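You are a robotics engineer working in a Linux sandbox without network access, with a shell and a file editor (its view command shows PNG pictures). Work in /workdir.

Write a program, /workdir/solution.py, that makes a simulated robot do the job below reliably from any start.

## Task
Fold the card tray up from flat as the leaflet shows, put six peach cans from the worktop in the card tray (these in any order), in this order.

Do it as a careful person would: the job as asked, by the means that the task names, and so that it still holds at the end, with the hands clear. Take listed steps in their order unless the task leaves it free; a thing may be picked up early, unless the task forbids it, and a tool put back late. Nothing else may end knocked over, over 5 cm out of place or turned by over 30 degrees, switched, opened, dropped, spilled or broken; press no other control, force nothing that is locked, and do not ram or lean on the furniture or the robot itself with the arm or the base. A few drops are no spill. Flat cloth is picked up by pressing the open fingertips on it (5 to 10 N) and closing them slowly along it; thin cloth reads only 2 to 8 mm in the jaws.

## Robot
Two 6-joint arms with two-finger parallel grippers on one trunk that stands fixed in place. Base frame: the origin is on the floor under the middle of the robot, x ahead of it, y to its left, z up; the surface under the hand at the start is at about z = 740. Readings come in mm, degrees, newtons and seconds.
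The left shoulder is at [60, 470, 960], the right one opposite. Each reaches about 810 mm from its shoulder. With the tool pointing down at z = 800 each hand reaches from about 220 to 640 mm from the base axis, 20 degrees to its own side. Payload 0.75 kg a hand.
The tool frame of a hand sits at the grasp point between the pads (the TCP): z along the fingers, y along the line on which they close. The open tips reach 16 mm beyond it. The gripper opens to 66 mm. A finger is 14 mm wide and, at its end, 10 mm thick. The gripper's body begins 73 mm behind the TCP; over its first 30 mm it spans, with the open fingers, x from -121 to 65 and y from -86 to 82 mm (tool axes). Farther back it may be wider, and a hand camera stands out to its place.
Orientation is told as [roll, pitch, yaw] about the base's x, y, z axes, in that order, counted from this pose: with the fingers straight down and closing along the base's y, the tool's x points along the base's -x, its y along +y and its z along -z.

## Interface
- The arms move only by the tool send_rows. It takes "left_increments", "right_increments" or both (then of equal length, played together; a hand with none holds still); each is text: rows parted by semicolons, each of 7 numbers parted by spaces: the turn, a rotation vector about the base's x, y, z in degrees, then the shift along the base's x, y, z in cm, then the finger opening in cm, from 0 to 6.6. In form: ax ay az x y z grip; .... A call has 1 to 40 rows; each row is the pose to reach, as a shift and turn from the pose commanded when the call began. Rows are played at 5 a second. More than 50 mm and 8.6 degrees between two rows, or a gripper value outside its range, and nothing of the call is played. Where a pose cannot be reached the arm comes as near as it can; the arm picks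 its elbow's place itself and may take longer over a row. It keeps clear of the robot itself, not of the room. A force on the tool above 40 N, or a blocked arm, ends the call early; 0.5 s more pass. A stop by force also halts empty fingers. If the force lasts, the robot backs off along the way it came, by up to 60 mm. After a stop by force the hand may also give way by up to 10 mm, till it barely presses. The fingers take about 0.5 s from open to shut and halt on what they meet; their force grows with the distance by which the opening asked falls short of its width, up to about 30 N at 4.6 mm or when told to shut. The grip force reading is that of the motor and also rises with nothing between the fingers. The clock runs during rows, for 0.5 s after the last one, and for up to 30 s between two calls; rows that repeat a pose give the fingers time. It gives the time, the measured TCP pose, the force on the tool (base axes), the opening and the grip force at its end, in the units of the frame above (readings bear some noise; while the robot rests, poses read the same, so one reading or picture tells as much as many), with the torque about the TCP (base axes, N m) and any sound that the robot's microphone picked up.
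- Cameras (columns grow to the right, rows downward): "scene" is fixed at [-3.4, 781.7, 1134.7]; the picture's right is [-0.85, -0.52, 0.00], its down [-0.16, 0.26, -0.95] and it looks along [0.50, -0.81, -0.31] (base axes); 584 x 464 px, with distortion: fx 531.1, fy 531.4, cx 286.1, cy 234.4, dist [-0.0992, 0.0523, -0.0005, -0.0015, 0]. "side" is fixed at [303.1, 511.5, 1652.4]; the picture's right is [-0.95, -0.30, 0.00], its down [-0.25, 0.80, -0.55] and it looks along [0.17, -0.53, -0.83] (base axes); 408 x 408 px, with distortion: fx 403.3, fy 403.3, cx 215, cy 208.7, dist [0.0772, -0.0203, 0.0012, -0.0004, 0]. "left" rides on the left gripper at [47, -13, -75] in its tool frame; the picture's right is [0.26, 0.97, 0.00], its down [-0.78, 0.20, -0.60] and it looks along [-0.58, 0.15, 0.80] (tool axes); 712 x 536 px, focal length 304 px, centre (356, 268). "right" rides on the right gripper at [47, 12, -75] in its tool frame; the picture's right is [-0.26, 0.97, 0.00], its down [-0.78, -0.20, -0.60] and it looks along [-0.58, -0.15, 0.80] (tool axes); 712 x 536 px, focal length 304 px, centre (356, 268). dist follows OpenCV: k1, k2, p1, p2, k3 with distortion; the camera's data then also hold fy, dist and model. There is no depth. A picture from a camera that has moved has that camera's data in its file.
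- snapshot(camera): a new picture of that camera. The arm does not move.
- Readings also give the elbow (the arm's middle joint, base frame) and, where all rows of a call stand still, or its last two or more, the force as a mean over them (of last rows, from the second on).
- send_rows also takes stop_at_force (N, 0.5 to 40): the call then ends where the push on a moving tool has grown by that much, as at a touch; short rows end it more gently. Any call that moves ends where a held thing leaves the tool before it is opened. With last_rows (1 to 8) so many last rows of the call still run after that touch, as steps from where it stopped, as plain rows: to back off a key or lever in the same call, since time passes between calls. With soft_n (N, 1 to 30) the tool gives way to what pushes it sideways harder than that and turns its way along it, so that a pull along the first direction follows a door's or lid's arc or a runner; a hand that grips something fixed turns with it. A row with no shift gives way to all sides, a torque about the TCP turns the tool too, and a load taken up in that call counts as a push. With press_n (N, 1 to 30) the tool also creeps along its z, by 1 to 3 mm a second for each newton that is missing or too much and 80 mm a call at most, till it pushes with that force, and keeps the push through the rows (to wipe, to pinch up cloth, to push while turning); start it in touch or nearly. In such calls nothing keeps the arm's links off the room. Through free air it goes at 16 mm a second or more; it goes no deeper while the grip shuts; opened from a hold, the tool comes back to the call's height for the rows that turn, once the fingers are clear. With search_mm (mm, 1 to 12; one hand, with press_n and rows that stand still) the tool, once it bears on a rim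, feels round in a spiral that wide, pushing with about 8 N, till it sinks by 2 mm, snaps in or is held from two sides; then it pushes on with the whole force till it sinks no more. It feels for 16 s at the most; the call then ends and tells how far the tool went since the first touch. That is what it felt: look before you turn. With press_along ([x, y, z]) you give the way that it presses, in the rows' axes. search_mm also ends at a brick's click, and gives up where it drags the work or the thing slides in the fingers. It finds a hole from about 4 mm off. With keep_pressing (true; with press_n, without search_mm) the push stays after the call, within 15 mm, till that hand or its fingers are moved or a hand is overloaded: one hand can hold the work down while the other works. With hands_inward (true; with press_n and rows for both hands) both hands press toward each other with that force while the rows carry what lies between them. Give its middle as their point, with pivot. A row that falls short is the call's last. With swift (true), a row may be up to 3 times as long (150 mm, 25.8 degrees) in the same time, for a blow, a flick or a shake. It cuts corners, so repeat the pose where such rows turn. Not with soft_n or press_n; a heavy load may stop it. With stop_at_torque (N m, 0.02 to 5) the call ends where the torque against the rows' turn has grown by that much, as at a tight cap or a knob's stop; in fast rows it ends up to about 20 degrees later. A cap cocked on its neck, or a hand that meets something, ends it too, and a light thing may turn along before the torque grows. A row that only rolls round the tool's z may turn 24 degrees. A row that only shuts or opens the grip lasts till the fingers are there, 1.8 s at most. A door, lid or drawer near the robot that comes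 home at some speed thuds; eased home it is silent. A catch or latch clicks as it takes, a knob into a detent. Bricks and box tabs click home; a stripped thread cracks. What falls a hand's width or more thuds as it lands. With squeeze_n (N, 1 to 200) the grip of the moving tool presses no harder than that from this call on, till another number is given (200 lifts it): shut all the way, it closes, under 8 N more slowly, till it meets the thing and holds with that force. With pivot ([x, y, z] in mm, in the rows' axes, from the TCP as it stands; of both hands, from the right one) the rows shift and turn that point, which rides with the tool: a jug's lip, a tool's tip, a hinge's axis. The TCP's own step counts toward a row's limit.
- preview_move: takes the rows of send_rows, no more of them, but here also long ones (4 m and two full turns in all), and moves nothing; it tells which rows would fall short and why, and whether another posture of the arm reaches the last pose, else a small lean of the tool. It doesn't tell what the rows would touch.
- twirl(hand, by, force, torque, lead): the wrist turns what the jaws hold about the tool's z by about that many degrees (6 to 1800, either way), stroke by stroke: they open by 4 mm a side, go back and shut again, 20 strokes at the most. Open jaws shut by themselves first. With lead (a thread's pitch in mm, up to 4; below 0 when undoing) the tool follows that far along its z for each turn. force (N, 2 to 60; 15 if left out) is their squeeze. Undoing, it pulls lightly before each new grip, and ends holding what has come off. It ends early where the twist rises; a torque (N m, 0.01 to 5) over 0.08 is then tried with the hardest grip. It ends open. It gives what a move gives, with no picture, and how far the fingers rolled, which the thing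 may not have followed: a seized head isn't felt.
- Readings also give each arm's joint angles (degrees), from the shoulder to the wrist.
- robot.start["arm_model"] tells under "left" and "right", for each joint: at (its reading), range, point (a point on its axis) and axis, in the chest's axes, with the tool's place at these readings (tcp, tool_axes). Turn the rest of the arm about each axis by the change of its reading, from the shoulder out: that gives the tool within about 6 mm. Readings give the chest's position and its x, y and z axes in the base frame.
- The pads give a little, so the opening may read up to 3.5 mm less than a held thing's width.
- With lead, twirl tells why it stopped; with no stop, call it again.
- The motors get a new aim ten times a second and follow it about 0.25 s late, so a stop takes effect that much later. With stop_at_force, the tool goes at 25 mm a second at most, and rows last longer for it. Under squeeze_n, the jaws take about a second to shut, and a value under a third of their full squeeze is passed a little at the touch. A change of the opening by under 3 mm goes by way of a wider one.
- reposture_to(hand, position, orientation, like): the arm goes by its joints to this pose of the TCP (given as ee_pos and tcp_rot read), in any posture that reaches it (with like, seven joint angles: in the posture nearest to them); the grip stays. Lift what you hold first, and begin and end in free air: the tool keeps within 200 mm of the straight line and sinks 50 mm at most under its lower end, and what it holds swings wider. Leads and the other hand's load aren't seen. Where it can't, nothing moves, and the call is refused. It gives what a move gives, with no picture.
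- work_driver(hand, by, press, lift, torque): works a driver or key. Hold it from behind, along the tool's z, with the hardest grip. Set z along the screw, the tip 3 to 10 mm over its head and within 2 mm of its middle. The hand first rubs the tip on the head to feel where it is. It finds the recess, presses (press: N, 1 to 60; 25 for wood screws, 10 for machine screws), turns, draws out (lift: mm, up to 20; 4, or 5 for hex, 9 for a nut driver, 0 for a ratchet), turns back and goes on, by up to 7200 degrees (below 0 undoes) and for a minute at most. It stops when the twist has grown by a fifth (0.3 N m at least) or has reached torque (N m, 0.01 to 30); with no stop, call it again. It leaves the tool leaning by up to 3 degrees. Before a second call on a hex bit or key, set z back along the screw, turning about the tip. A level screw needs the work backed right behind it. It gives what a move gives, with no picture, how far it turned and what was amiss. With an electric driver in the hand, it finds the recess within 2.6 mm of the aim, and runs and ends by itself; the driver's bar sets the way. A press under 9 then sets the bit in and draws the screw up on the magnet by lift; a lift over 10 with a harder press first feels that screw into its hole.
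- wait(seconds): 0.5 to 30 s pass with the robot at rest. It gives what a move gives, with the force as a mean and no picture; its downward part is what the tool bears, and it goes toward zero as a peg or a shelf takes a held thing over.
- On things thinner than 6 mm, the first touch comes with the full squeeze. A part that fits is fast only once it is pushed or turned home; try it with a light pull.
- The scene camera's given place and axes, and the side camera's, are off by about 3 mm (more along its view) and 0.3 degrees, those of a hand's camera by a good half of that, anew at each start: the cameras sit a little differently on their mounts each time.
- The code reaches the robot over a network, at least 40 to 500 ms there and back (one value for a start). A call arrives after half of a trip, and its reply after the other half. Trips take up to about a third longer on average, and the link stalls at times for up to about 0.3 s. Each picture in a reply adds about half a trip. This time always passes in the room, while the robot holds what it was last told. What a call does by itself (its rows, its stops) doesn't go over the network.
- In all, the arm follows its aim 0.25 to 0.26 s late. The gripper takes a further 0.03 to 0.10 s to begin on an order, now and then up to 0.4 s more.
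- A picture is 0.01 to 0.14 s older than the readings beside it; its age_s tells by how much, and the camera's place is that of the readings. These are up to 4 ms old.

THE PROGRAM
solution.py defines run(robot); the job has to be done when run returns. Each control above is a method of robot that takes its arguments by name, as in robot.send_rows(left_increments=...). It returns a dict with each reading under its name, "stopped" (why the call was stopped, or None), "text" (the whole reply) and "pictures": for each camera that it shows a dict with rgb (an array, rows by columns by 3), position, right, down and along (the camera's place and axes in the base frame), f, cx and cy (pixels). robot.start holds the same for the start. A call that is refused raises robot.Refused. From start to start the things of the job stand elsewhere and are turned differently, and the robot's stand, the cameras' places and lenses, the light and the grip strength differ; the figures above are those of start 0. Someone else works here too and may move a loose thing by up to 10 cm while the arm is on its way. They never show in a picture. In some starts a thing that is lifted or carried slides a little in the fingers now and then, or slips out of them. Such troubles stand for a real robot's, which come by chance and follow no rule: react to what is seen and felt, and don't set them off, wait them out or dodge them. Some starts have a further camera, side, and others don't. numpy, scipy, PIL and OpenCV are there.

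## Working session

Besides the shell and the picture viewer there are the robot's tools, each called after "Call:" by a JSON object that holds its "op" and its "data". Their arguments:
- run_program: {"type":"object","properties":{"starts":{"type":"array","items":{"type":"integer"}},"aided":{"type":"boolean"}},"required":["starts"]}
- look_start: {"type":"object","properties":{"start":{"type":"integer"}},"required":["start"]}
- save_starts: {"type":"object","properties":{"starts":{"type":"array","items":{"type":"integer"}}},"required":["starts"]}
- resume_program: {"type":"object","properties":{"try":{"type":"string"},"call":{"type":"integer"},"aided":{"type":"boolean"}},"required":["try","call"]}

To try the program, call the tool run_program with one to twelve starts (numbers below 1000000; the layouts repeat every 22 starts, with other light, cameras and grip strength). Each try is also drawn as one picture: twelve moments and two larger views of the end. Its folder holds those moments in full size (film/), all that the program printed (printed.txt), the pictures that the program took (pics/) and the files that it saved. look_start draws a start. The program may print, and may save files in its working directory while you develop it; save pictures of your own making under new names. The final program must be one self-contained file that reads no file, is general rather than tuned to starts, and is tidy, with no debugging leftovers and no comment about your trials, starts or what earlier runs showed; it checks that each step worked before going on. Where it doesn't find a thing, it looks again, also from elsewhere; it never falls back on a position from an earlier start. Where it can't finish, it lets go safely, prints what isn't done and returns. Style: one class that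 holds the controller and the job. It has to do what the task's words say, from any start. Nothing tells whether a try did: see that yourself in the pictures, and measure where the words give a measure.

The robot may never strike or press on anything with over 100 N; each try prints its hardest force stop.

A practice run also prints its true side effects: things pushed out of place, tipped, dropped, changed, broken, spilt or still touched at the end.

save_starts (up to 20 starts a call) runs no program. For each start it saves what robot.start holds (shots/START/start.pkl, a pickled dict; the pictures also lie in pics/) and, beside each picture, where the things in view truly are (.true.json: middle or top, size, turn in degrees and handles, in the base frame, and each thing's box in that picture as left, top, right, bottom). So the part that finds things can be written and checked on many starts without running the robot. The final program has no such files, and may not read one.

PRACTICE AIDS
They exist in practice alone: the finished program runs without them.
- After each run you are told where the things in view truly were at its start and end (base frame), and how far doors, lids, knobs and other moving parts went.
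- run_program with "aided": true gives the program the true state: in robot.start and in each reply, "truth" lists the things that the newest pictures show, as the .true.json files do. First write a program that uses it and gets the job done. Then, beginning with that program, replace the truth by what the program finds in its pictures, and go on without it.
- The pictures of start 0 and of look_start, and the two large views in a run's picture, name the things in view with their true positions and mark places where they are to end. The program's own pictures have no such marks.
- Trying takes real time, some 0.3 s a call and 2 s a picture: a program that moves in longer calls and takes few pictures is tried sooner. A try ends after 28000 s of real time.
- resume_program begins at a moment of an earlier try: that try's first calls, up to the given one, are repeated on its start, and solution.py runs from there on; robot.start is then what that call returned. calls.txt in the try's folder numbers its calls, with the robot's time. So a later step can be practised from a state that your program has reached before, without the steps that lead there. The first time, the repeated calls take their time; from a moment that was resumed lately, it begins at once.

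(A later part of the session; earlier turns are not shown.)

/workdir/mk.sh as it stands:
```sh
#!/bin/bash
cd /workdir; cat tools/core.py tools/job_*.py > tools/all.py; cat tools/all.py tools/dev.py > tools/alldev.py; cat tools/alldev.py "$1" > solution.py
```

```bash
cd /workdir; cat tools/job_b_see.py
```

```text
    # ------------------------------------------------------------------ seeing

    @staticmethod
    def given_camera(pic):
        return np.asarray(pic["position"], float), np.column_stack([pic["right"], pic["down"], pic["along"]])

    def prepare(self, name, pic):
        """Add to a picture what the fits need: brightness, colour free of the camera's cast, and each pixel's kind."""
        rgb = cv2.GaussianBlur(pic["rgb"].astype(np.float32), (0, 0), 0.7)
        light, hue = rgb.max(-1), (rgb[..., :2] - rgb[..., 1:]) / (rgb[..., :2] + rgb[..., 1:] + 20)
        hue -= np.median(hue[np.abs(hue).sum(-1) < 0.12], axis=0)
        kind = np.linalg.norm(hue[:, :, None] - HUES, axis=3).argmin(2).astype(np.uint8)
        kind[(kind == GREY) & (light > 1.05 * np.median(np.append(light[kind == WOOD], 100)))] = WHITE
        pic = dict(pic, name=name, light=light, red=hue[..., 0], colour=np.clip(hue.sum(-1) / 0.16, 0, 1), kind=kind)
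        if name in SIDE:
            place, axes = self.given_camera(pic)
            axes = axes @ self.mount[name][1].T
            pic["joints"] = self.read_joints(name, (place - axes @ self.mount[name][0], axes))
            pic["opening"] = self.reading[name + "_grip_width"]
        return pic

    def picture(self, name):
        return self.prepare(name, self.call("snapshot", camera=name)["pictures"][name])

    def camera_on_tool(self, hand, x):
        error = x[ARM[hand] + 11:]
        return self.mount[hand][0] + error[:3], to_matrix(error[3:6]) @ self.mount[hand][1]

    def camera(self, pic, x=None):
        """The true place and axes of the camera that took a picture."""
        x, name = self.x if x is None else x, pic["name"]
        if name in SIDE:
            p, axes = self.true_tool(name, pic["joints"], x)
            offset, lens = self.camera_on_tool(name, x)
            place, axes = p + axes @ offset, axes @ lens
        else:
            place, axes = self.given_camera(pic)
            place, axes = place + x[FIXED[name]:][:3], to_matrix(x[FIXED[name]:][3:6]) @ axes
        return place + x[SHAKE:SHAKE + 3], to_matrix(x[SHAKE + 3:SHAKE + 6]) @ axes

    def loosen(self, indices, spread):
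        self.cov[indices, indices] += np.square(spread)

    def fit_fingers(self, pic):
        """Find how the hand's camera sits on its mount from the outline of the open fingers."""
        hand, points, ways = pic["name"], [], []
        for s in (1, -1):
            corners = FINGER_OUTLINE * [1, s, 1] + [0, s * 33, 0]
            for a, b in zip(corners, corners[1:]):
                points += [a + (b - a) * t for t in np.linspace(0.15, 0.85, 10)]
                ways += [s * unit(b - a)] * 10
        points, ways, x = np.array(points), np.array(ways), self.x.copy()
        free = ARM[hand] + 11 + np.arange(3)
        for reach in (16, 12, 8, 5, 3):
            pixels = project(pic, self.camera_on_tool(hand, x), points)
            along = project(pic, self.camera_on_tool(hand, x), points + ways) - pixels
            normal = along[:, ::-1] * [-1, 1] / np.linalg.norm(along, axis=1)[:, None]
            t = np.arange(-reach - 1, reach + 1.01, 0.25)
            light = sample(pic["light"], pixels[:, None] + normal[:, None] * t[:, None], 0)
            rise = (light[:, 8:] - light[:, :-8]) * (light[:, :-8] < 70)
            miss, good = t[4:-4][rise.argmax(1)], rise.max(1) > 10
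            slopes = np.column_stack([((project(pic, self.camera_on_tool(hand, x), points - d) - pixels) * normal).sum(1)
                                      for d in np.eye(3) * 0.1]) * 10
            step = np.zeros(3)
            for _ in range(8):
                weight = good / (1 + ((miss - slopes @ step) / max(0.5, reach / 4)) ** 2)
                step = np.linalg.solve(slopes.T @ (slopes * weight[:, None]) + np.eye(3) * 0.3,
                                       slopes.T @ (weight * miss) - 0.3 * x[free])
            x[free] += step
        if weight.mean() > 0.4:
            gain = self.cov[:, free] @ np.linalg.inv(self.cov[np.ix_(free, free)] + np.eye(3) * 0.35 ** 2)
            self.x += gain @ (x[free] - self.x[free])
            self.cov -= gain @ self.cov[free]
        return weight.mean() > 0.4

    def card_edges(self, pic, x, camera):
        """The model's edges as the camera sees them: room points, pixels, outward normals, visibility."""
        placed = list(place_panels(x).values())
        axes = np.array([a for a, _ in placed])[EDGE_PANEL]
        points = np.einsum("nij,nj->ni", axes, EDGE_POINT) + np.array([o for _, o in placed])[EDGE_PANEL]
        out = np.einsum("nij,nj->ni", axes, EDGE_OUT)
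        way, rays = np.cross(axes[:, :, 2], out), unit_rows(points - camera[0])
        face, rim = axes[:, :, 2] * EDGE_SIDE[:, None], unit_rows(np.cross(way, rays)) * EDGE_SIDE[:, None]
        facing, onto_cut = (rays * face).sum(1) < -0.12, (rays * out).sum(1) < -0.7
        points = points + np.where(ON_CREASE[:, None], rim, face) * CARD / 2
        out = np.where(ON_CREASE[:, None], rim, np.where(facing[:, None], out, -face))
        pixels = project(pic, camera, points)
        along = project(pic, camera, points + way) - pixels
        normal = along[:, ::-1] * [-1, 1] / (np.linalg.norm(along, axis=1)[:, None] + 1e-9)
        normal *= np.sign(((project(pic, camera, points + out) - pixels) * normal).sum(1))[:, None]
        seen = (ON_CREASE | facing | onto_cut & (EDGE_SIDE > 0)) & (rays @ camera[1][:, 2] > 0.3)
        for number, ((a, origin), panel) in enumerate(zip(placed, PANELS.values())):
            for beyond in (0.5, 5):
                start, ray = (camera[0] - origin) @ a, (points + beyond * ON_CREASE[:, None] * out - camera[0]) @ a
                t = -start[2] / (ray[:, 2] + 1e-9)
                hit = start[:2] + ray[:, :2] * t[:, None]
                inside = ((hit > panel[3].min(0) - 0.5) & (hit < panel[3].max(0) + 0.5)).all(1) & (t > 0)
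                seen &= ~(inside & (ON_CREASE | ((1 - t) * np.abs(ray[:, 2]) > 1) & (EDGE_PANEL != number)))
        return points, pixels, normal, seen

    def edge_slopes(self, pic, x, camera, points, normal):
        """How each unknown shifts each edge point along its normal, in pixels."""
        pixels = project(pic, camera, points)
        pull = np.column_stack([((project(pic, camera, points + d) - pixels) * normal).sum(1)
                                for d in np.eye(3) * 0.01]) * 100
        slopes = np.zeros((len(points), len(x)))
        first, count = (ARM[pic["name"]], 17) if pic["name"] in SIDE else (FIXED[pic["name"]], 6)
        spin = np.radians(np.cross(points - camera[0], pull))
        for i in [*range(first, first + count), *range(SHAKE, SHAKE + 6)]:
            moved = self.camera(pic, x + 0.01 * (np.arange(len(x)) == i))
            slopes[:, i] = -100 * (pull @ (moved[0] - camera[0]) + spin @ to_vector(moved[1] @ camera[1].T))
        slopes[:, TRAY:TRAY + 3] = pull
        slopes[:, TRAY + 3:TRAY + 6] = np.radians(np.cross(points - x[TRAY:TRAY + 3], pull))
        placed = place_panels(x)
        for number, name in enumerate(PANELS):
            own = EDGE_PANEL == number
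            while name in FOLD:
                parent, point, axis = PANELS[name][:3]
                axes, origin = placed[name]
                slopes[own, FOLD[name]] = np.radians(np.cross(points[own] - origin - axes @ [*point, 0], pull[own])) @ (axes @ axis)
                name = parent
        return slopes

    @staticmethod
    def find_edges(pic, pixels, normal, reach):
        """How far along each normal the red of the card ends, and whether it does."""
        far = np.ceil(reach.max())
        t = np.arange(-far - 4, far + 4.01, 0.5)
        spots = pixels[:, None] + normal[:, None] * t[:, None]
        red, light = sample(pic["red"], spots), sample(pic["light"], spots, 0)
        drop = red[:, 6:-10] - red[:, 10:-6]
        clean = (red[:, 2:-14] > 0.28) & (np.minimum(red[:, 16:], red[:, 12:-4]) < 0.24) & (light[:, 16:] > 45)
        drop = np.where(clean & np.isfinite(drop) & (np.abs(t[8:-8]) <= reach[:, None]), drop, 0)
        best = np.clip((np.minimum(drop, 0.3) * (1 - 0.5 * np.abs(t[8:-8]) / reach[:, None])).argmax(1), 1, drop.shape[1] - 2)
        a, b, c = (drop[np.arange(len(drop)), best + k] for k in (-1, 0, 1))
        return t[8:-8][best] + 0.5 * np.clip((a - c) / (2 * (a - 2 * b + c) - 1e-9), -1, 1), b > 0.05

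    def fit_card(self, pic):
        """Update all unknowns from the card's edges in a picture; returns how many edge points were found."""
        shake = np.arange(SHAKE, SHAKE + 6)
        self.x[shake], self.cov[shake], self.cov[:, shake] = 0, 0, 0
        self.loosen(shake, [0.4] * 3 + [0.1] * 3 if pic["name"] in SIDE else 0.01)
        x, prior = self.x.copy(), np.linalg.inv(self.cov)
        height, width = pic["red"].shape
        for scale in (1, 0.7, 0.45, 0.25, 0.12, 0.05, 0, 0):
            camera = self.camera(pic, x)
            points, pixels, normal, seen = self.card_edges(pic, x, camera)
            seen &= ((pixels > 4) & (pixels < [width - 5, height - 5])).all(1)
            if seen.sum() < 8:
                return 0
            slopes = self.edge_slopes(pic, x, camera, points, normal)[seen]
            doubt = np.sqrt(np.einsum("ni,ij,nj->n", slopes, self.cov, slopes))
            reach = 3 + scale * np.minimum(2.5 * doubt, 70)
            miss, good = self.find_edges(pic, pixels[seen], normal[seen], reach)
            step, noise = np.zeros(len(x)), reach / 4
            for k in range(5):
                weight = good / (1 + ((miss - slopes @ step) / (noise if k else 3 * noise)) ** 2) ** 2 / (1.5 * noise) ** 2
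                information = prior + slopes.T @ (slopes * weight[:, None])
                step = np.linalg.solve(information, slopes.T @ (weight * miss) + prior @ (self.x - x))
            x += step
        fits = good & (np.abs(miss) < 1.5)
        if fits.sum() < 8:
            return 0
        self.x, self.cov = x, np.linalg.inv(information)
        return int(fits.sum())

    def from_above(self, pic, layer, height=0.0, grid=GRID):
        """One layer of a picture, redrawn as if all that it shows lay at that height over the table."""
        camera, points = self.camera(pic), np.dstack([grid, np.full(grid.shape[:2], self.x[TRAY + 2] + height)])
        pixels = project(pic, camera, points).astype(np.float32)
        pixels[unit_rows(points - camera[0]) @ camera[1][:, 2] < (0.5 if pic["name"] in SIDE else 0.75)] = -9
        return cv2.remap(np.float32(layer), pixels[..., 0], pixels[..., 1], cv2.INTER_LINEAR)

    def outline_score(self, views, x):
        """How much red, less how much else, the card would cover in these views."""
        placed = place_panels(x)
        corners = np.vstack([placed[name][1] + panel[3] @ placed[name][0][:, :2].T for name, panel in PANELS.items()])
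        score = 0
        for place, evidence in views:
            stretch = (place[2] - x[TRAY + 2]) / np.maximum(place[2] - corners[:, 2], 15)
            cells = (place[:2] + (corners[:, :2] - place[:2]) * stretch[:, None] - GRID[0, 0]) * 16 / CELL
            covered = np.zeros(evidence.shape, np.uint8)
            for polygon in np.split(np.int32(cells[:, ::-1]), FIRST_CORNERS):
                cv2.fillPoly(covered, [polygon], 1, shift=4)
            score += evidence[covered > 0].sum()
        return score * CELL ** 2 / 100 / len(views)

    def fit_outline(self, pics, anywhere=False, folded=True):
        """Match the card's outline with the red in the pictures; where it is not as believed, start afresh from there."""
        views = [(self.camera(pic)[0], self.from_above(pic, CARD_EVIDENCE[pic["kind"]])) for pic in pics]
        folds = np.array(list(FOLD.values()))

        def best(x, indices, values):
            tried = np.tile(x, (len(values) + 1, 1))
            tried[1:, indices] = np.reshape(values, (len(values), -1))
            return max(tried, key=lambda t: self.outline_score(views, t) - 0.6 * np.sqrt(np.abs(t - self.x)[folds]).sum())

        def settle(x, steps):
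            for step in steps:
                x = best(x, PLACE, x[PLACE] + step * np.array([*product((-1, 0, 1), (-1, 0, 1), (-0.4, 0, 0.4))]))
            return x

        x = settle(self.x, (4, 2))
        if anywhere:
            x = best(x, PLACE, [*product(range(270, 660, 35), range(-210, 211, 35), range(-80, 81, 16))])
        for steps in ((24, 24, 16, 16, 8, 8, 4, 2), (4, 2, 1)):
            x = settle(x, steps)
            for name, i in FOLD.items() if folded else ():
                if name[0] == "wall":
                    x = best(x, [i], range(0, 111, 5))
                elif name[0] == "ear":
                    x = best(x, [i], range(-45, 91, 15))
                elif name[0] == "outer":
                    x = best(x, [i, i + 1, i + 2], [(a, *b) for a in range(0, 91, 15) for b in END_SHAPES])
                    for j in (i, i + 1, i + 2):
                        x = best(x, [j], np.maximum(x[j] + np.array([-10, -5, 5, 10]), 0))
        x = settle(x, (2, 1))
        off = np.abs(x - self.x)
        if self.outline_score(views, x) > self.outline_score(views, self.x) + 5:
            if np.any(off[PLACE] > [7, 7, 3]):
                self.believe(PLACE, x[PLACE], [12, 12, 3])
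            self.believe(folds[off[folds] > 9], x[folds[off[folds] > 9]], 7)
        return self.outline_score(views, x)

    def believe(self, indices, values, spread):
        self.x[indices], self.cov[indices], self.cov[:, indices] = values, 0, 0
        self.loosen(indices, spread)

    def can_map(self, pics, grid=GRID):
        """For each cell, how well the pictures show a silver lid and how well an orange body under it."""
        cell = grid[1, 0, 0] - grid[0, 0, 0]
        r = np.hypot(*np.meshgrid(*[np.arange(-int(33 / cell), int(33 / cell) + 1) * cell] * 2))
        disc, outer, inner = (np.float32(w / w.sum()) for w in (r < 20, np.clip(1 - np.abs(r - 27.5) / 3.5, 0, 1),
                                                                np.clip(1 - np.abs(r - 20.5) / 3.5, 0, 1)))
        lid = sum(cv2.filter2D(self.from_above(pic, pic["colour"] - 0.5, CAN_HEIGHT, grid), -1, outer - inner) for pic in pics)
        body = sum(cv2.filter2D(self.from_above(pic, CAN_EVIDENCE[pic["kind"]], z, grid), -1, disc) for pic in pics for z in (25, 55))
        return lid, body / 2

    def in_tray(self, points):
        offsets = (points[..., :2] - self.x[TRAY:TRAY + 2]) @ self.tray_axes()[:2, :2]
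        return np.all(np.abs(offsets) < [WALL_X - 15, EAR_Y - 20], axis=-1)

    def find_cans(self, pics):
        """The feet of the upright cans that these pictures show, the surest first. The tray's walls hide the bodies."""
        lid, body = self.can_map(pics)
        score, found = np.where(self.in_tray(GRID), lid / 2, np.minimum(lid, 2 * body)), []
        while len(found) < len(PLACES) and score.max() > 0.5:
            place = GRID[np.unravel_index(score.argmax(), score.shape)]
            found.append(np.append(place, self.x[TRAY + 2] + CARD * self.in_tray(place)))
            score[np.linalg.norm(GRID - place, axis=2) < 46] = 0
        return found

    def find_table_edge(self, pic):
        wood = self.from_above(pic, pic["kind"] == WOOD)[:, np.abs(GRID[0, :, 1]) < 400].mean(1)
        return GRID[(wood > 0.4 * wood.max()).argmax(), 0, 0]

    def locate(self, *hands, anywhere=False):
        """Look at the card with the scene camera and these hands; returns the pictures, or none if they do not show it."""
        pics = [self.picture(name) for name in ("scene", *hands)]
        self.match = self.fit_outline(pics, anywhere)
        self.fitted = [self.fit_card(pic) for pic in pics[::-1]]
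        return pics if sum(self.fitted) > 30 else []

    def angle(self, *name):
        return self.x[FOLD[name]]

    def on_tray(self, x, y, z):
        """A point given in the tray's frame, in the room."""
        return self.x[TRAY:TRAY + 3] + self.tray_axes() @ [x, y, z]

    def tray_axes(self):
        return turn("z", self.x[TRAY + 5])
```

```bash
cd /workdir; cat tools/job_c_fold.py
```

```text
    # ------------------------------------------------------------------ working on the tray

    @staticmethod
    def stance(hand, lean=0.0, tilt=0.0, twist=0.0):
        """Tool axes in the tray's frame.

        The jaws close along the tray, or with a twist of 90 across it; the wrist leans to its own end, then to the back.
        """
        return turn("y", tilt) @ turn("x", -SIDE[hand] * lean) @ turn("z", -SIDE[hand] * twist) @ TOOL_DOWN

    def spot(self, tip, axes, grip, finger=(0, 0, 0), push=(0, 0, 0), gap=None):
        """The row that brings a fingertip to tip, all in the tray's frame.

        finger points to the finger that is meant (else: the middle); the height is that of its lowest corner.
        """
        offset = np.sign(np.round(axes[:, 1] @ finger, 6)) * (grip if gap is None else gap) / 2
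        corner = TIP_HALF_WIDTH * abs(axes[2, 0]) + TIP_THICKNESS * abs(axes[2, 1])
        p = np.asarray(tip, float) + [0, 0, corner] - axes @ (TIP + [0, offset, 0])
        return Row(self.on_tray(*p), self.tray_axes() @ axes, grip, self.tray_axes() @ push)

    def tip(self, hand, finger=(0, 0, 0)):
        """Where a fingertip is now, in the tray's frame."""
        p, axes = self.tool(hand)
        offset = np.sign(np.round(axes[:, 1] @ self.tray_axes() @ finger, 6)) * self.reading[hand + "_grip_width"] / 2
        return self.tray_axes().T @ (p + axes @ (TIP + [0, offset, 0]) - self.x[TRAY:TRAY + 3])

    def approach(self, goals):
        """Bring hands over their work, and look from there whether the card is still in its place."""
        before = self.x[PLACE].copy()
        self.go(goals)
        self.locate(*goals)
        if np.any(np.abs(self.x[PLACE] - before) > [12, 12, 5]):
            raise Interrupted("the tray has moved")

    def expect(self, folds=(), shift=3.0, spin=1.5):
        """After handling, the tray may have moved a little and these creases stand at about these angles."""
        self.loosen(PLACE, [shift, shift, spin])
        for name, (angle, spread) in dict(folds).items():
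            self.believe([FOLD[name]], angle, spread)

    def pressing(self, place, axes, grip, force, finger=(0, 0, 0)):
        """Stops that set fingertips down on the card and press."""
        return [self.spot((*place, CARD + dz), axes, grip, finger, (0, 0, -f)) for dz, f in ((4, 0), (-0.5, 4), (-0.5, force))]

    def best_place(self, s=0):
        """Where the card should lie: on the table, in easy reach, and with the cans clear of it and of the hands.

        s names the end that is to be worked on. Returns the place, its worth, and the worth of the present one.
        """
        places = np.array([self.x[PLACE], *product(range(378, 460, 6), range(-120, 121, 5), range(-15, 16, 5))])
        middles, spins = places[:, 0] + 1j * places[:, 1], np.exp(1j * np.radians(places[:, 2]))
        cans = (np.array([can[0] + 1j * can[1] for can in self.cans]) - middles[:, None]) / spins[:, None]
        room = lambda points, radius: np.abs(cans[..., None] - points).min((1, 2), initial=999) - radius - CAN_RADIUS
        for_end = lambda end: np.minimum(room([end * 271j], 23), room([-42 + end * 205j], 32))
        placed = place_panels(self.x)
        rim = np.vstack([placed[name][1] + EDGE_POINT[(EDGE_PANEL == i) & (EDGE_SIDE > 0)][::4] @ placed[name][0].T for i, name in enumerate(PANELS)])
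        worth = np.minimum(room((rim - self.on_tray(0, 0, 0)) @ self.tray_axes() @ [1, 1j, 0], 0), 14)
        if s:
            worth = np.minimum(worth, for_end(s))
        elif min(self.x[i] for name, i in FOLD.items() if name[0] == "ear") < 60:
            worth = np.minimum(worth, room([x + y for x in (115, -115) for y in (170j, -170j)], 35))
            worth += 0.15 * np.clip(np.maximum(for_end(1), for_end(-1)) - 14, -40, 0)
        reach = np.max([np.abs(middles + spins * (108 + 160j * k) - shoulder(h) @ [1, 1j, 0]) for h, k in SIDE.items()], 0)
        worth -= 0.5 * np.maximum(reach - (565 if self.angle("wall", 1) < 70 else 585), 0)
        worth -= np.maximum(self.table_edge + 82 - places[:, 0], 0) + 0.3 * np.maximum(396 - places[:, 0], 0)
        worth -= (places[:, 2] / 5) ** 2 + 0.02 * np.abs(middles - middles[0])
        return places[worth.argmax()], worth.max(), worth[0]

    def shifted(self, row, place):
        """The row that would go with the tray to another place."""
        spin = turn("z", place[2] - self.x[TRAY + 5])
        return row._replace(p=[*place[:2], self.x[TRAY + 2]] + spin @ (row.p - self.on_tray(0, 0, 0)), axes=spin @ row.axes)

    def way_to(self, row, goal):
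        return [self.shifted(row, place) for place in np.linspace(self.x[PLACE], goal, 9)[1:]]

    def drag_pressed(self, places, goal):
        """Press on the base at these places, one for each hand named, and move the card to a goal."""
        def touching(hand, height, force=0):
            axes = turn("z", -SIDE[hand] * 50 - self.x[TRAY + 5]) @ turn("y", -25) @ TOOL_DOWN
            return self.spot((*places[hand], height), axes, 0, push=(0, 0, -force))

        self.approach({h: touching(h, 70)._replace(grip=40) if h in places else self.overview(h, 170) for h in SIDE})
        self.follow({h: [touching(h, CARD + 4), touching(h, CARD - 0.5, 4), touching(h, CARD - 0.5, 9)] for h in places}, 10)
        ways = {h: self.way_to(touching(h, CARD - 0.5, 9), goal) for h in places}
        self.follow({h: [row._replace(push=row.push + 2 * unit(way[-1].p - way[0].p)) for row in way] for h, way in ways.items()}, 6)
        self.note_state('dragged')
        self.follow({h: [way[-1]._replace(push=way[-1].push * t) for t in np.linspace(1, 0, 5)] + [raised(way[-1], 70)]
                     for h, way in ways.items()}, 10)
        self.believe(PLACE, goal, [8, 8, 5])

    def drag_flat(self, goal):
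        """Slide the flat blank with one hand, then turn it with both at the corners from which the arms pull, not push."""
        if np.linalg.norm(goal[:2] - self.x[TRAY:TRAY + 2]) > 10:
            s = 1 if goal[1] + self.x[TRAY + 1] > 0 else -1
            self.drag_pressed({HAND[s]: (-30, s * 30)}, np.append(goal[:2], self.x[TRAY + 5]))
        spin = goal[2] - self.x[TRAY + 5]
        if abs(spin) > 4:
            self.drag_pressed({h: (s * np.sign(spin) * 66, s * 100) for h, s in SIDE.items()}, self.x[PLACE] + [0, 0, 1.1 * spin])

    def drag_by_wall(self, goal, k):
        """Take a standing wall between the fingers and move the tray to a place."""
        hand = HAND[1 if goal[1] + self.x[TRAY + 1] > 0 else -1]
        holding = lambda z, grip: self.spot((k * WALL_X, SIDE[hand] * 40, z), self.stance(hand, 30, 0, 90), grip)
        self.approach({hand: holding(85, 40)})
        self.follow({hand: [holding(26, 40)]}, 10, hold=1)
        self.follow({hand: [holding(26, 0)]}, hold=6, squeeze_n=12)
        way = self.way_to(holding(27, 0), goal)
        self.follow({hand: way}, 8, hold=1)
        self.note_state('dragged')
        self.follow({hand: [way[-1]._replace(grip=40)] * 4 + [raised(way[-1], 60)._replace(grip=40)]}, 12, squeeze_n=200)
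        self.believe(PLACE, goal, [6, 6, 3])

    def crack_wall(self, k):
        """Pinch a long wall between its edge and the base with both hands, and bend it up so that it keeps some set."""
        inward, start = (-k, 0, 0), max(self.angle("wall", k), 0)
        place = {h: (k * 67.5, s * 92) for h, s in SIDE.items()}
        axes = lambda h, angle: self.stance(h, 20, -k * angle, 90)
        pinch = lambda h, angle: self.spot((*place[h], CARD - 0.5), axes(h, angle), 50, inward, (0, 0, -13), 60 - angle / 12)
        self.approach({h: self.spot((*place[h], 35), axes(h, -2.2), 66, inward) for h in SIDE})
        self.follow({h: self.pressing(place[h], axes(h, -2.2), 66, 13, inward) for h in SIDE}, 5)
        self.follow({h: [pinch(h, -2.2)] for h in SIDE}, hold=9, squeeze_n=9)
        self.note_state('shut')
        rest = start
        for angle in (13, 20):
            self.follow({h: [pinch(h, angle)] for h in SIDE}, swing=2)
            self.note_state('pinch')
            if max(self.reading[h + "_grip_width"] for h in SIDE) < 52:
                break
            self.call("wait", seconds=10)
            rest = 0.75 * (start + 1.2 * angle + 2) - 9
        free = {h: self.aim[h]._replace(grip=66, push=np.array([0, 0, -3.0])) for h in SIDE}
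        self.follow({h: [row, raised(row, 30)] for h, row in free.items()}, squeeze_n=200)
        self.expect({("wall", k): (rest, 5)})

    def raise_wall(self, k, hand):
        """Push a long wall far over with one hand, so that it springs back to upright; the other holds the base down."""
        s, other, outward = SIDE[hand], HAND[-SIDE[hand]], (k, 0, 0)
        axes, holding = self.stance(hand, 33, k * 8, 90), self.stance(other, 35, 0, 90)
        y = s * (55 if k > 0 else 18)
        place = (-k * 18, y - s * 38)
        self.approach({hand: self.spot((k * 138, y, 70), axes, 66, outward), other: self.spot((*place, 70), holding, 66)})
        start = self.angle("wall", k)
        far = 148 + (min(86 - start, 6) if start > 70 else 0)

        def on_arc(angle, load=1.0):
            c, n = np.cos(np.radians(angle)), np.sin(np.radians(angle))
            radial, normal = np.array([k * c, 0, n]), np.array([-k * n, 0, c])
            tip = [k * WALL_X, y, 1.5] - 1.5 * normal + 53 * radial - 11 * (radial if angle > 90 else np.array([0, 0, 1]))
            force = np.interp(angle - start, [0, 15], [0, np.interp(angle, [30, 90, 130, 150], [5.5, 7, 8, 10])]) * normal
            force -= np.interp(angle, [30, 80], [5, 0]) * radial + np.interp(angle, [0, 90], [1.0, 2.0]) * np.array([0, s, 0])
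            return self.spot(tip, axes, np.interp(angle, [40, 90], [66, 40]), outward, load * force)

        beside = on_arc(start, 0)
        beside = beside._replace(p=beside.p + self.tray_axes() @ [k * 9, 0, 0])
        self.follow({other: self.pressing(place, holding, 34, 14), hand: [raised(beside, 25), beside]})
        for low, high in pairwise([start, start, *(a for a in (50, 90, 130) if a > start + 5), far]):
            self.follow({hand: [on_arc(a) for a in np.linspace(low, high, 6)]})
            self.note_state(f'{high:.0f}')
        self.call("wait", seconds=30)
        self.note_state('held')
        clear = self.spot((k * 105, y, 62), axes, 50, outward)
        self.follow({hand: [on_arc(a, f) for a, f in ((140, 0.7), (120, 0.4), (100, 0.1), (78, 0))] + [clear]}, 12)
        self.expect({("wall", k): (88, 6), ("ear", k, 1): (-22, 12), ("ear", k, -1): (-22, 12)})

    def turn_ears(self, s):
        """Turn in the ears of one end while the other hand holds the base down."""
        hand, other = HAND[s], HAND[-s]
        holding, place = self.stance(other, 30, 0, 90), (0, -s * 35)
        self.approach({hand: self.spot((0, s * 150, 110), self.stance(hand, 15), 66), other: self.spot((*place, 75), holding, 50)})
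        self.follow({other: self.pressing(place, holding, 50, 12)}, 12)
        for k in (k for k in (1, -1) if self.angle("ear", k, s) < 60):
            wall, start = np.radians(self.angle("wall", k)), self.angle("ear", k, s)
            radial, inward = np.array([k * np.cos(wall), 0, np.sin(wall)]), np.array([-k * np.sin(wall), 0, np.cos(wall)])

            def on_arc(angle, load=1.0):
                c, n = np.cos(np.radians(angle)), np.sin(np.radians(angle))
                along, normal = c * np.array([0, s, 0]) + n * inward, c * inward - n * np.array([0, s, 0])
                tip = [k * WALL_X, s * EAR_Y, 1.5] + 28 * radial + 45 * along - 12 * normal
                axes = self.stance(hand, np.interp(angle, [70, 130], [7, 15]))
                return self.spot(tip, axes, 0, push=load * np.interp(angle, [0, 20, 150], [0, 1.2, 2]) * normal)

            self.go({hand: on_arc(start - 18)})
            self.follow({hand: [on_arc(a) for a in np.linspace(start, 145, 14)]}, 12)
            self.note_state('ear')
            self.call("wait", seconds=5)
            self.follow({hand: [on_arc(a, 0) for a in np.linspace(135, 70, 5)]}, 15)
            self.expect({("ear", k, s): (85, 8), ("wall", k): (self.angle("wall", k) - 1, 3)}, 2, 1)

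    @staticmethod
    def on_flap(s, outer, top, inner, length):
        """A point on the outside of an end's inner wall, that far from its crease; the way along it and into it."""
        way = lambda a: np.array([0, s * np.cos(np.radians(a)), np.sin(np.radians(a))])
        along, into = way(outer + top + inner), way(outer + top + inner + 90)
        crease = [0, s * END_Y, CARD / 2] + (TOP_Y - END_Y) * way(outer) + (INNER_Y - TOP_Y) * way(outer + top)
        return crease + length * along - CARD / 2 * into, along, into

    def end_angles(self, s):
        return [self.angle(part, s) for part in END_PARTS]

    def expect_end(self, s, angles, spreads):
        self.expect({(part, s): pair for part, pair in zip(END_PARTS, zip(angles, spreads))})

    def crack_end(self, s):
        """Pinch an end flap between its edge and its outer wall, and bend it up so that it keeps some set.

        A light squeeze breaks the top crease before the inner one, which the roll needs.
        """
        hand, inward, place = HAND[s], (0, -s, 0), (0, s * 161)
        axes = lambda angle: self.stance(hand, -angle)
        pinch = lambda angle: self.spot((*place, CARD - 0.5), axes(angle), 48, inward, (0, 0, -11), 61 - angle / 12)
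        self.approach({hand: self.spot((*place, 40), axes(-2.4), 66, inward)})
        self.follow({hand: self.pressing(place, axes(-2.4), 66, 11, inward)}, 5)
        self.follow({hand: [pinch(-2.4)]}, hold=12, squeeze_n=6.5)
        self.note_state('shut')
        for angle in (18, 26):
            self.follow({hand: [pinch(angle)]}, swing=2)
            self.note_state('pinch')
            if self.reading[hand + "_grip_width"] < 50:
                break
        else:
            self.call("wait", seconds=10)
            self.follow({hand: [pinch(15)]}, swing=3)
            self.cracked.add(s)
            self.believe([FOLD["top", s]], 7, 3)
        free = self.aim[hand]._replace(grip=66, push=np.array([0, 0, -3.0]))
        self.follow({hand: [free, raised(free, 30)]}, squeeze_n=200)
        self.expect()

    def hold_for_end(self, s, row):
        """Bring a hand to its work at end s, and hold the base down with the other."""
        other, place = HAND[-s], (0, -s * 40)
        holding = self.stance(other, 20, 0, 30)
        self.approach({HAND[s]: row, other: self.spot((*place, 75), holding, 30)})
        self.follow({other: self.pressing(place, holding, 0, 12)}, 10)

    def raise_end(self, s):
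        """Lift an end flap by its edge and push it upright."""
        hand, outward = HAND[s], (0, s, 0)
        axes = lambda angle: self.stance(hand, np.interp(angle, [10, 60], [6, 28]))
        self.hold_for_end(s, self.spot((0, s * 230, 60), axes(0), 66, outward))
        start, top, inner = self.end_angles(s)

        def on_arc(angle, load=1.0):
            bent = np.interp(angle - start, [0, 13], [0, 9])
            edge, along, into = self.on_flap(s, angle, top + bent, inner + 0.7 * bent, INNER_EDGE - INNER_Y)
            force = np.interp(angle - start, [0, 13, 90], [0, 1.8, 2.6]) * into - np.interp(angle, [15, 60], [4, 0]) * along
            return self.spot((0, edge[1], max(edge[2] - 12, 0.5)), axes(angle), np.interp(angle, [30, 70], [66, 40]), outward, load * force)

        beside = on_arc(start, 0)
        self.follow({hand: [beside._replace(p=beside.p + self.tray_axes() @ [0, s * 6, 1.5])]})
        self.cracked.discard(s)
        for low, high in pairwise([start, start, *np.linspace(start, 90, 4)[1:]]):
            self.follow({hand: [on_arc(a) for a in np.linspace(low, high, 6)]})
            self.note_state(f'{high:.0f}')
        self.call("wait", seconds=15)
        rows = [on_arc(a, f) for a, f in ((80, 0.6), (60, 0.2), (40, 0))]
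        self.follow({hand: rows + [raised(rows[-1], 40)]}, 12)
        self.expect_end(s, (51, 12, 1), (6, 5, 2))

    def roll_end(self, s):
        """Roll an end's inner wall over and down, till it lies between the fingers together with the outer one."""
        hand, other, inward = HAND[s], HAND[-s], (0, -s, 0)

        def pushing(upright, roll, force, off=0.0):
            bent = min(roll - np.interp(force, [0, 4], [0, 12]) - self.angle("inner", s), 92)
            tip, _, into = self.on_flap(s, upright, bent, roll - bent, 38)
            axes = self.stance(hand, np.interp(upright + roll, [90, 150, 200, 250], [28, 15, 8, 2]))
            tip = tip - off * into + [0, s * np.interp(upright + roll, [150, 190], [TIP_THICKNESS + 2, 0]), 0]
            span = END_Y + CARD / 2 - s * tip[1] + np.interp(roll, [80, 100, 125], [14, 8, 0])
            grip = np.interp(upright + roll, [120, 160], [0, 1]) * np.clip(span / axes[1, 1], 0, 66)
            return self.spot(tip, axes, grip, inward, force * into * (roll < 140))

        def shoving(upright):
            c, n = np.cos(np.radians(upright)), np.sin(np.radians(upright))
            return self.spot((0, s * (END_Y + 53 * c + 2), 53 * n - 16), self.stance(hand, 25), 44, (0, s, 0))

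        self.hold_for_end(s, self.spot((0, s * 190, 125), self.stance(hand, 20), 66))
        outer, top, inner = self.end_angles(s)
        if top + inner < 70:
            self.go({hand: pushing(outer, top + inner, 0, 14)}, 135)
            self.follow({hand: [pushing(outer + (90 - outer) * t, top + inner + 25 * t, 4 * t) for t in np.linspace(0, 1, 5)]})
            rolls = [r for r in (50, 65, 80, 90, 100) if r > top + inner + 28]
        else:
            first = shoving(outer)
            self.go({hand: first._replace(p=first.p + self.tray_axes() @ [0, s * 50, 0])}, 110)
            self.follow({hand: [shoving(a) for a in np.linspace(outer, 90, 5)]})
            rolls = []
        self.note_state('up')
        for part in (rolls, (115, 130), (145, 160, 170, 180)):
            if part:
                self.follow({hand: [pushing(90, r, 5) for r in part]})
                self.note_state(part[-1])
        self.expect_end(s, (90, 90, 60), (5, 5, 20))
        self.go({other: self.overview(other)}, 110)
        self.lock_end(s)

    def lock_end(self, s):
        """Squeeze a rolled end between the fingers and push it down till its tabs click."""
        hand, axes = HAND[s], self.stance(HAND[s])
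        astride = lambda z, grip, gap, force=0: self.spot((0, s * 113, z), axes, grip, (0, s, 0), (0, 0, -force), gap)
        self.clicks = 0
        self.follow({hand: [astride(20, 38, 38), astride(11, 38, 38, 2)]}, 4, hold=3)
        self.note_state('astride')
        self.follow({hand: [astride(11, 0, 14, 2)]}, 4, hold=3)
        self.note_state('squeezed')
        self.follow({hand: [self.aim[hand]]}, hold=4, squeeze_n=13)
        for z, force in ((8, 8), (5, 14), (3, 21)):
            if self.clicks < 2:
                self.follow({hand: [astride(z, 0, 10, force)]}, 4, hold=3)
                self.note_state(force)
        self.follow({hand: [astride(6, 0, 10)]}, 4, hold=2)
        self.follow({hand: [astride(6, 40, 10)] * 4 + [astride(75, 40, 10)]}, 12, squeeze_n=200)
        self.note_state('off')
        self.expect_end(s, (90, 85, 95), (2, 5, 5))
        if self.clicks >= 2:
            self.locked.add(s)
        self.locate(hand)
        if self.angle("outer", s) > 80:
            self.seat_end(s)

    def seat_end(self, s):
        """Press on the top of a rolled end: this squares it, and drives home tabs that have not yet clicked."""
        hand, axes = HAND[s], self.stance(HAND[s], twist=90)
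        self.go({hand: self.spot((0, s * 107, 70), axes, 40)}, 90)
        self.follow({hand: [self.spot((0, s * 107, 56), axes, 40, push=(0, 0, -f)) for f in (5, 14)]}, 4, hold=3)
        self.note_state('seated')
        if self.clicks >= 2:
            self.locked.add(s)
        self.follow({hand: [self.spot((0, s * 107, 90), axes, 40)]})
        self.expect_end(s, (90, 90, 90), (2, 3, 3))
```

```bash
cd /workdir; cat tools/job_d_pack.py tools/job_e_run.py tools/dev.py exp/full.py exp/cans.py
```

```text
    # ------------------------------------------------------------------ packing the cans

    def has_can(self, hand):
        return self.taken is not None and self.aim[hand].grip < 20 and self.reading[hand + "_grip_width"] > 40

    @staticmethod
    def holding(foot, heading, lean, grip=66.0):
        """The row that has the pads round the upper part of a can that stands at foot."""
        axes = turn("z", heading) @ turn("y", -lean) @ TOOL_DOWN
        return Row(foot + [0, 0, 62] - 9 * axes[:, 2], axes, grip, np.zeros(3))

    def plan_carry(self, hand, can, place, others):
        """The easiest way to take a can to a place: its worth, the headings there and here, and the lean for both."""
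        def ease(foot, heading, lean):
            row = self.holding(foot, heading, lean)
            comfort = min(self.comfort(hand, raised(row, up)) for up in (0, CARRY))
            return min(gap_to_cans(row, others), 1.5 * comfort, 12 + 0.1 * comfort)

        bearing, slant = np.degrees(np.arctan2(*(can - shoulder(hand))[1::-1])), self.x[TRAY + 5] - SIDE[hand] * 48
        plans = []
        for lean in (0, 10, 20, 30, 40):
            pick = max((ease(can, bearing + d, lean) - 0.02 * abs(d), bearing + d) for d in range(-80, 81, 10))
            put = max((ease(place, slant + d, lean) - 0.02 * abs(d), slant + d) for d in SIDE[hand] * np.array([0, -8, 8, 96, -84]))
            plans.append((min(pick[0], put[0]) - 0.03 * lean, pick[1], put[1], lean))
        return max(plans)

    def find_lid(self, hand, can):
        """Look closely at a can that should stand under the hand; returns its foot."""
        steps = np.arange(-60, 61.0)
        grid = can[:2] + np.dstack(np.meshgrid(steps, steps, indexing="ij"))
        lid, _ = self.can_map([self.picture(hand)], grid)
        lid[np.linalg.norm(grid - can[:2], axis=2) > 22] = 0
        if lid.max() < 0.4:
            raise Interrupted("the can has moved")
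        return np.append(grid[np.unravel_index(lid.argmax(), lid.shape)], can[2])

    def set_down(self, hand, row):
        """Lower a held can till it stands and let go of it; False, with the can still held, if something is in its way."""
        for up in (72, 36, 18, 9, 0):
            self.follow({hand: [raised(row, up)._replace(push=CAN_WEIGHT * (up > 0))]}, 12, hold=2)
            if self.tool(hand)[0][2] > self.aim[hand].p[2] + 8:
                break
        self.note_state(f'down {up}')
        if up > 20:
            self.follow({hand: [raised(row, CARRY)._replace(push=CAN_WEIGHT)]}, 14)
            return False
        free = row._replace(p=np.append(row.p[:2], self.tool(hand)[0][2]), grip=63)
        self.follow({hand: [free] * 4 + [raised(free, 70)]}, 12)
        return True

    def carry(self, hand, row):
        self.follow({hand: [raised(row, CARRY)._replace(push=CAN_WEIGHT)]}, 18, 6)
        if not self.has_can(hand):
            raise Interrupted("the can slipped")

    def pack_can(self, can):
        """Put a can in a free place of the tray, the middle ones first."""
        others = [c for c in self.cans if c is not can]
        free = [p for p in PLACES if all(np.linalg.norm((self.on_tray(*p, 0) - c)[:2]) > 50 for c in others)]
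        if not free:
            raise Unfinished("the cans in the tray leave no room for the next")
        side = 1 if can[1] > self.x[TRAY + 1] else -1
        hand, other = HAND[side], HAND[-side]
        slot = min(free, key=lambda p: (p[1] != 0, -side * p[1], -p[0]))
        worth, pick, put, lean = self.plan_carry(hand, can, self.on_tray(*slot, CARD), others)
        self.note(f'plan {hand} {can} {slot} {worth:.0f} {pick:.0f} {put:.0f} {lean}')
        self.go({hand: raised(self.holding(can, pick, lean), 70), other: self.overview(other, 170)}, 165)
        around = self.holding(self.find_lid(hand, can), pick, lean)
        self.follow({hand: [raised(around, 50), around]}, 10, hold=1)
        self.taken = around._replace(grip=0)
        self.follow({hand: [self.taken]}, hold=3, squeeze_n=200)
        self.note_state('grip')
        if not self.has_can(hand):
            raise Interrupted("the fingers missed the can")
        self.carry(hand, self.taken)
        self.note_state('up')
        self.locate(other)
        placed = self.holding(self.on_tray(*slot, CARD - 1), put, lean, 0)
        self.carry(hand, placed)
        self.note_state('over')
        if not self.set_down(hand, placed):
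            raise Interrupted("something is in the can's way")
        self.expect(shift=1, spin=0.5)

    def put_back(self):
        """Return a can that a hand still holds to where it stood."""
        for hand in filter(self.has_can, SIDE):
            self.carry(hand, self.taken)
            if not self.set_down(hand, self.taken):
                raise Unfinished("there is no room to put the can back")

    # ------------------------------------------------------------------ the job

    def viewing(self, hand, x, y, z, lean=0.0, tilt=0.0, twist=0.0):
        """A row for looking: the TCP that far ahead, to the hand's side of the tray, and over the table."""
        p = np.array([x, np.clip(self.x[TRAY + 1], -90, 90) + SIDE[hand] * y, self.x[TRAY + 2] + z])
        return Row(p, self.stance(hand, lean, tilt, twist), 66, np.zeros(3))

    def overview(self, hand, aside=100):
        """The row from which the fingers hide nothing of the tray."""
        return self.viewing(hand, np.clip(self.x[TRAY], 340, 450) - 40, aside, 300, 30, 0, -10)

    def look_from(self, *view):
        self.go({h: self.viewing(h, *view) for h in SIDE}, 130)
        return [self.picture(hand) for hand in SIDE]

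    def look_for_cans(self, pics):
        """Find all cans; if some are missing, look from more places."""
        for views in ([(280, 330, 340, 0, 10), (290, 330, 340, 0, -20)], [(400, 240, 320, 0, 0, 20), (450, 380, 320, 0, -10, -20)]):
            pics = pics + [pic for view in views for pic in self.look_from(*view)]
            self.cans = self.find_cans(pics)
            if len(self.cans) == len(PLACES):
                break

    def set_out(self):
        """Find the blank and the table's edge, and learn from the blank how arms and cameras are off."""
        for hand, s in SIDE.items():
            self.fit_fingers(self.prepare(hand, self.robot.start["pictures"][hand]))
            self.take_up(hand, [290, 260 * s, 1020], [0, 0, 0])
        scene = self.picture("scene")
        self.fit_outline([scene], anywhere=True, folded=False)
        self.fit_card(scene)
        x = np.clip(self.x[TRAY], 380, 450)
        for view in ((x - 70, 130, 240, 10), (x - 70, 130, 140, 6, 0, 20), (x - 20, 150, 110, 27, 0, 90), (x - 60, 130, 100, 17, -6, -10)):
            for pic in self.look_from(*view):
                self.fit_card(pic)
        self.table_edge = self.find_table_edge(scene)

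    def survey(self):
        """Look at the whole tray from above, and for the cans if they are due or one has moved."""
        for anywhere in (False, True, True):
            self.go({h: self.overview(h) for h in SIDE}, 130)
            if pics := self.locate(*SIDE, anywhere=anywhere):
                break
        else:
            raise Unfinished("the card is nowhere to be seen")
        self.locked = {s for s in self.locked if self.angle("outer", s) > 75}
        known = lambda can: any(np.linalg.norm(can - old) < 15 for old in self.cans)
        if len(self.locked) == 2 or not self.cans or not all(map(known, self.find_cans(pics))):
            self.look_for_cans(pics)

    def next_fold(self):
        """The folding step that is due, with its arguments, and the end that needs room for it."""
        for k in (1, -1):
            if self.angle("wall", k) < 12:
                return (self.crack_wall, k), 0
            if self.angle("wall", k) < (83 if max(self.angle("ear", k, s) for s in (1, -1)) < 60 else 60):
                return (self.raise_wall, k, HAND[k if self.x[TRAY + 1] > 0 else -k]), 0
        ends = [s for s in (1, -1) if s not in self.locked]
        for s in ends:
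            if min(self.angle("ear", k, s) for k in (1, -1)) < 60:
                return (self.turn_ears, s), 0
        s = max(ends, key=lambda s: (self.angle("outer", s) > 15, s in self.cracked, self.best_place(s)[2]))
        if self.angle("outer", s) > 35:
            return (self.roll_end, s), None
        return (self.raise_end if s in self.cracked or sum(self.end_angles(s)) > 15 else self.crack_end, s), s

    def next_step(self):
        """What to do next, as a method and its arguments; None when the job is done."""
        if len(self.locked) < 2:
            step, end = self.next_fold()
            place, worth, now = self.best_place(end or 0)
            self.note(f'place {place} {worth:.0f} {now:.0f} edge {self.table_edge}')
            if end is None or now > 3 or worth < now + 6 or self.drags >= 3:
                self.drags = 0
                return step
            self.drags += 1
            standing = [k for k in (-1, 1) if self.angle("wall", k) > 70]
            return (self.drag_by_wall, place, standing[0]) if standing else (self.drag_flat, place)
        waiting = [can for can in self.cans if not self.in_tray(can)]
        if waiting:
            side = lambda can: np.sign(can[1] - self.x[TRAY + 1])
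            return self.pack_can, max(waiting, key=lambda can: (sum(side(c) == side(can) for c in waiting), -can[0]))
        if len(self.cans) < len(PLACES):
            raise Unfinished(f"only {len(self.cans)} cans were found")
        return None

    def work(self):
        for _ in range(90):
            try:
                self.put_back()
                self.survey()
                step = self.next_step()
                if step is None:
                    return
                self.tries[step[0].__name__] += 1
                self.note(f'== {step[0].__name__} {step[1:]}')
                if self.tries[step[0].__name__] > 14:
                    raise Unfinished(f"{step[0].__name__} keeps failing")
                step[0](*step[1:])
            except Interrupted as why:
                self.note(f'INTERRUPTED {why}')
                self.recover()
                self.expect(shift=6, spin=3)
        raise Unfinished("too many steps went wrong")


import pickle, os, time, builtins
np.set_printoptions(precision=1, suppress=True, linewidth=200)
def short(name): return name[0][0].upper() + ''.join('+' if s > 0 else '-' for s in name[1:])
def log(*a): builtins.print(*a, file=open('log.txt', 'a'))
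I = lambda v: ','.join(f'{a:.0f}' for a in v)
class Dev(TrayJob):
    def __init__(s, robot, state=None):
        s.n = 0; s.truth = {}; s.flip = None; s.fresh = set(); s.shown = {}; s.moved = list(SIDE); s.raw = []; s.cans_true = []
        TrayJob.__init__(s, robot) if not state else None
        if state:
            s.__dict__.update(pickle.load(open(state, 'rb'))); s.robot = robot
            if 'left_ee_pos' in robot.start:
                d = max(np.linalg.norm(np.subtract(robot.start[h + '_ee_pos'], s.reading[h + '_ee_pos'])) for h in SIDE)
                if d > 2: print('REPLAY DIVERGED', d)
                s.reading = robot.start
            s.aim = {h: Row(*a) for h, a in s.aim.items()}; s.taken = s.taken and Row(*s.taken)
        s.has_side = 'side' in robot.start['pictures'] if not state else s.has_side
        s.take(robot.start)
    def note(s, t): log(s.n, t)
    def take(s, r):
        T = r.get('truth') or []
        if r.get('pictures'): s.fresh = set()
        sg = lambda k: s.flip * (1 if k in ('left', 'back') else -1)
        for t in T:
            if t['name'] == 'card tray':
                s.truth['tray'] = t
                if s.flip is None: s.flip = 1 if t['yaw'] < 0 else -1
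        if s.flip is None: return
        for t in T:
            w = t['name'].split()[2:]
            if 'now' in t and t['name'].startswith('card'):
                k = ('wall', sg(w[0])) if len(w) == 2 else ('ear', sg(w[1]), sg(w[0])) if w[2] == 'ear' else ('top' if w[2] == 'top' else w[1], sg(w[0]))
                s.truth[k] = t['now']; s.fresh.add(k)
        if T: s.raw = T; s.cans_true = [t for t in T if t['name'] == 'peach can']
        s.all_cans = list({tuple(t['centre']): t for t in getattr(s, 'all_cans', []) + (s.cans_true if r.get('pictures') else [])}.values())
    def call(s, control, **a):
        r = TrayJob.call(s, control, **a); s.n += 1; s.take(r)
        odd = [l for l in r['text'].split('\n') if not l.startswith(('time', 'left_', 'right_', 'chest', 'stops so', 'left joints', 'right joints', 'taken'))]
        if odd and control != 'preview_move': log('  !!', s.n, odd)
        return r
    def picture(s, name):
        pic = TrayJob.picture(s, name); d = {k: v for k, v in pic.items() if k not in ('red', 'light', 'colour', 'kind', 'rgb')}
        pickle.dump(dict(pic=d, jpg=cv2.imencode('.png', pic['rgb'])[1], x=s.x.copy(), cov=s.cov.astype(np.float32), mount=s.mount, truth=dict(s.truth), raw=s.raw, fresh=set(s.fresh), flip=s.flip,
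                         rd={k: v for k, v in s.reading.items() if k not in ('pictures', 'truth')}), open(f'snap{s.n:03d}_{name}.pkl', 'wb'))
        return pic
    def snap(s, *names):
        for n in names: s.picture(n)
    def save(s, tag=''):
        d = {k: v for k, v in s.__dict__.items() if k != 'robot'}; d['reading'] = {k: v for k, v in s.reading.items() if k != 'pictures'}
        d['aim'] = {h: tuple(a) for h, a in s.aim.items()}; d['taken'] = s.taken and tuple(s.taken); d.pop('last', 0)
        pickle.dump(d, open(f'state{s.n}.pkl', 'wb')); log('STATE', s.n, tag)
    def true_tray(s):
        t = s.truth.get('tray'); return np.array([*t['centre'], wrap(t['yaw'] + 90 * s.flip)]) if t else np.zeros(4)
    def compare(s, tag=''):
        t = s.true_tray(); e = s.x[[TRAY, TRAY + 1, TRAY + 2, TRAY + 5]]
        log(s.n, tag, 'at', I(e[[0, 1, 3]]), 'err', e - t + [0, 0, 1, 0], ' '.join(f"{short(k)}{s.x[i]:.0f}" + (f"/{s.truth[k]:.0f}" if k in s.fresh else '') for k, i in FOLD.items() if abs(s.x[i]) >= 1.5 or k in s.fresh and abs(s.truth[k]) > 1.5))
    def note_state(s, tag):
        if TRACE: s.snap('side' if s.has_side else 'scene')
        t = s.true_tray(); new = [k for k in FOLD if TRACE and k in s.fresh and abs(s.truth[k] - s.shown.get(k, 0)) >= 1.5]
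        s.shown.update({k: s.truth[k] for k in new})
        log('  ', s.n, tag, *[f"{h[0]}({I(s.tip(h))}) lag({I(s.tray_axes().T @ (s.aim[h].p - s.tool(h)[0]))}) F{np.linalg.norm(s.reading[h + '_wrist_force']):.0f} g{s.reading[h + '_grip_width']:.0f}" for h in s.moved],
            *(['|', I(t[[0, 1, 3]]), f"t{s.truth['tray'].get('tilt')}" * bool(s.truth['tray'].get('tilt')), ' '.join(f"{short(k)}{s.truth[k]:.0f}" for k in new)] if TRACE and 'tray' in s.truth else []))
    def locate(s, *names, **o):
        d = TrayJob.locate(s, *names, **o); s.compare(f'look m{s.match:.0f} f{s.fitted}'); return d
    def look_for_cans(s, pics):
        TrayJob.look_for_cans(s, pics); T = np.array([t['centre'] for t in s.all_cans] or [[0, 0, 0]])
        log(s.n, 'cans', *[I(c[:2]) + '(' + I((c - T[np.linalg.norm(T - c, axis=1).argmin()])[:2]) + ')' for c in s.cans], *[f"| odd {t['centre']} tilt {t.get('tilt')}" for t in s.all_cans if t.get('tilt')])
    def survey(s):
        s.all_cans = []
        TrayJob.survey(s); s.save()
    def play(s, paths, **o):
        g = s.least_gap(paths); s.moved = list(paths)
        if g < 8: log(f'  ?? {s.n} hand gap {g:.0f}')
        return TrayJob.play(s, paths, **o)
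TRACE = True
def guarded(f):
    def run(robot):
        import traceback
        try: f(robot)
        except Exception: log(traceback.format_exc()); print('CRASH')
    return run
@guarded
def run(robot):
    b=Dev(robot)
    try: b.set_out(); b.compare(); b.work()
    except Unfinished as u: print("UNFINISHED",u)
    print(dict(b.tries))
class Cans(Dev):
    packing=False
    def survey(s):
        Dev.survey(s)
    def next_step(s):
        if not s.packing:
            step=Dev.next_step(s)
            if step[0].__name__.startswith('drag'): return step
            s.packing=True
        else: s.look_for_cans(s.last)
        s.locked={1,-1}
        return Dev.next_step(s)
    def locate(s,*a,**k):
        s.last=Dev.locate(s,*a,**k); return s.last
    def find_cans(s,pics): return [] if s.packing and len(pics)==3 else Dev.find_cans(s,pics)
    def note_state(s,tag):
        if tag in('up','over') or tag.startswith('down'):
            s.snap(s.moved[0]); log('     can',[ (t['centre'],t.get('tilt')) for t in s.cans_true if np.linalg.norm(t['centre']-s.tool(s.moved[0])[0])<60],I(s.tool(s.moved[0])[0]))
        Dev.note_state(s,tag)
TRACE=False
@guarded
def run(robot):
    b=Cans(robot)
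    try: b.set_out(); b.compare(); b.work()
    except Unfinished as u: print("UNFINISHED",u)
    print(dict(b.tries))
```

```bash
cd /workdir; ./mk.sh exp/full.py; python -c "import solution"; cat tools/dry.sh; df -h /workdir | tail -1; du -sh runs
```

```text
cd /workdir/tools; (python dry.py 0 1 2 3 4 5 6 7 8 9 10 > /tmp/d1 2>&1 &  python dry.py 11 12 13 14 15 16 17 18 19 20 21 > /tmp/d2 2>&1; wait); cat /tmp/d1 /tmp/d2 | tr -s ' ' | tr -d "'"
/dev/vda        252G  4.0G   78G   5% /
2.3G	runs
```

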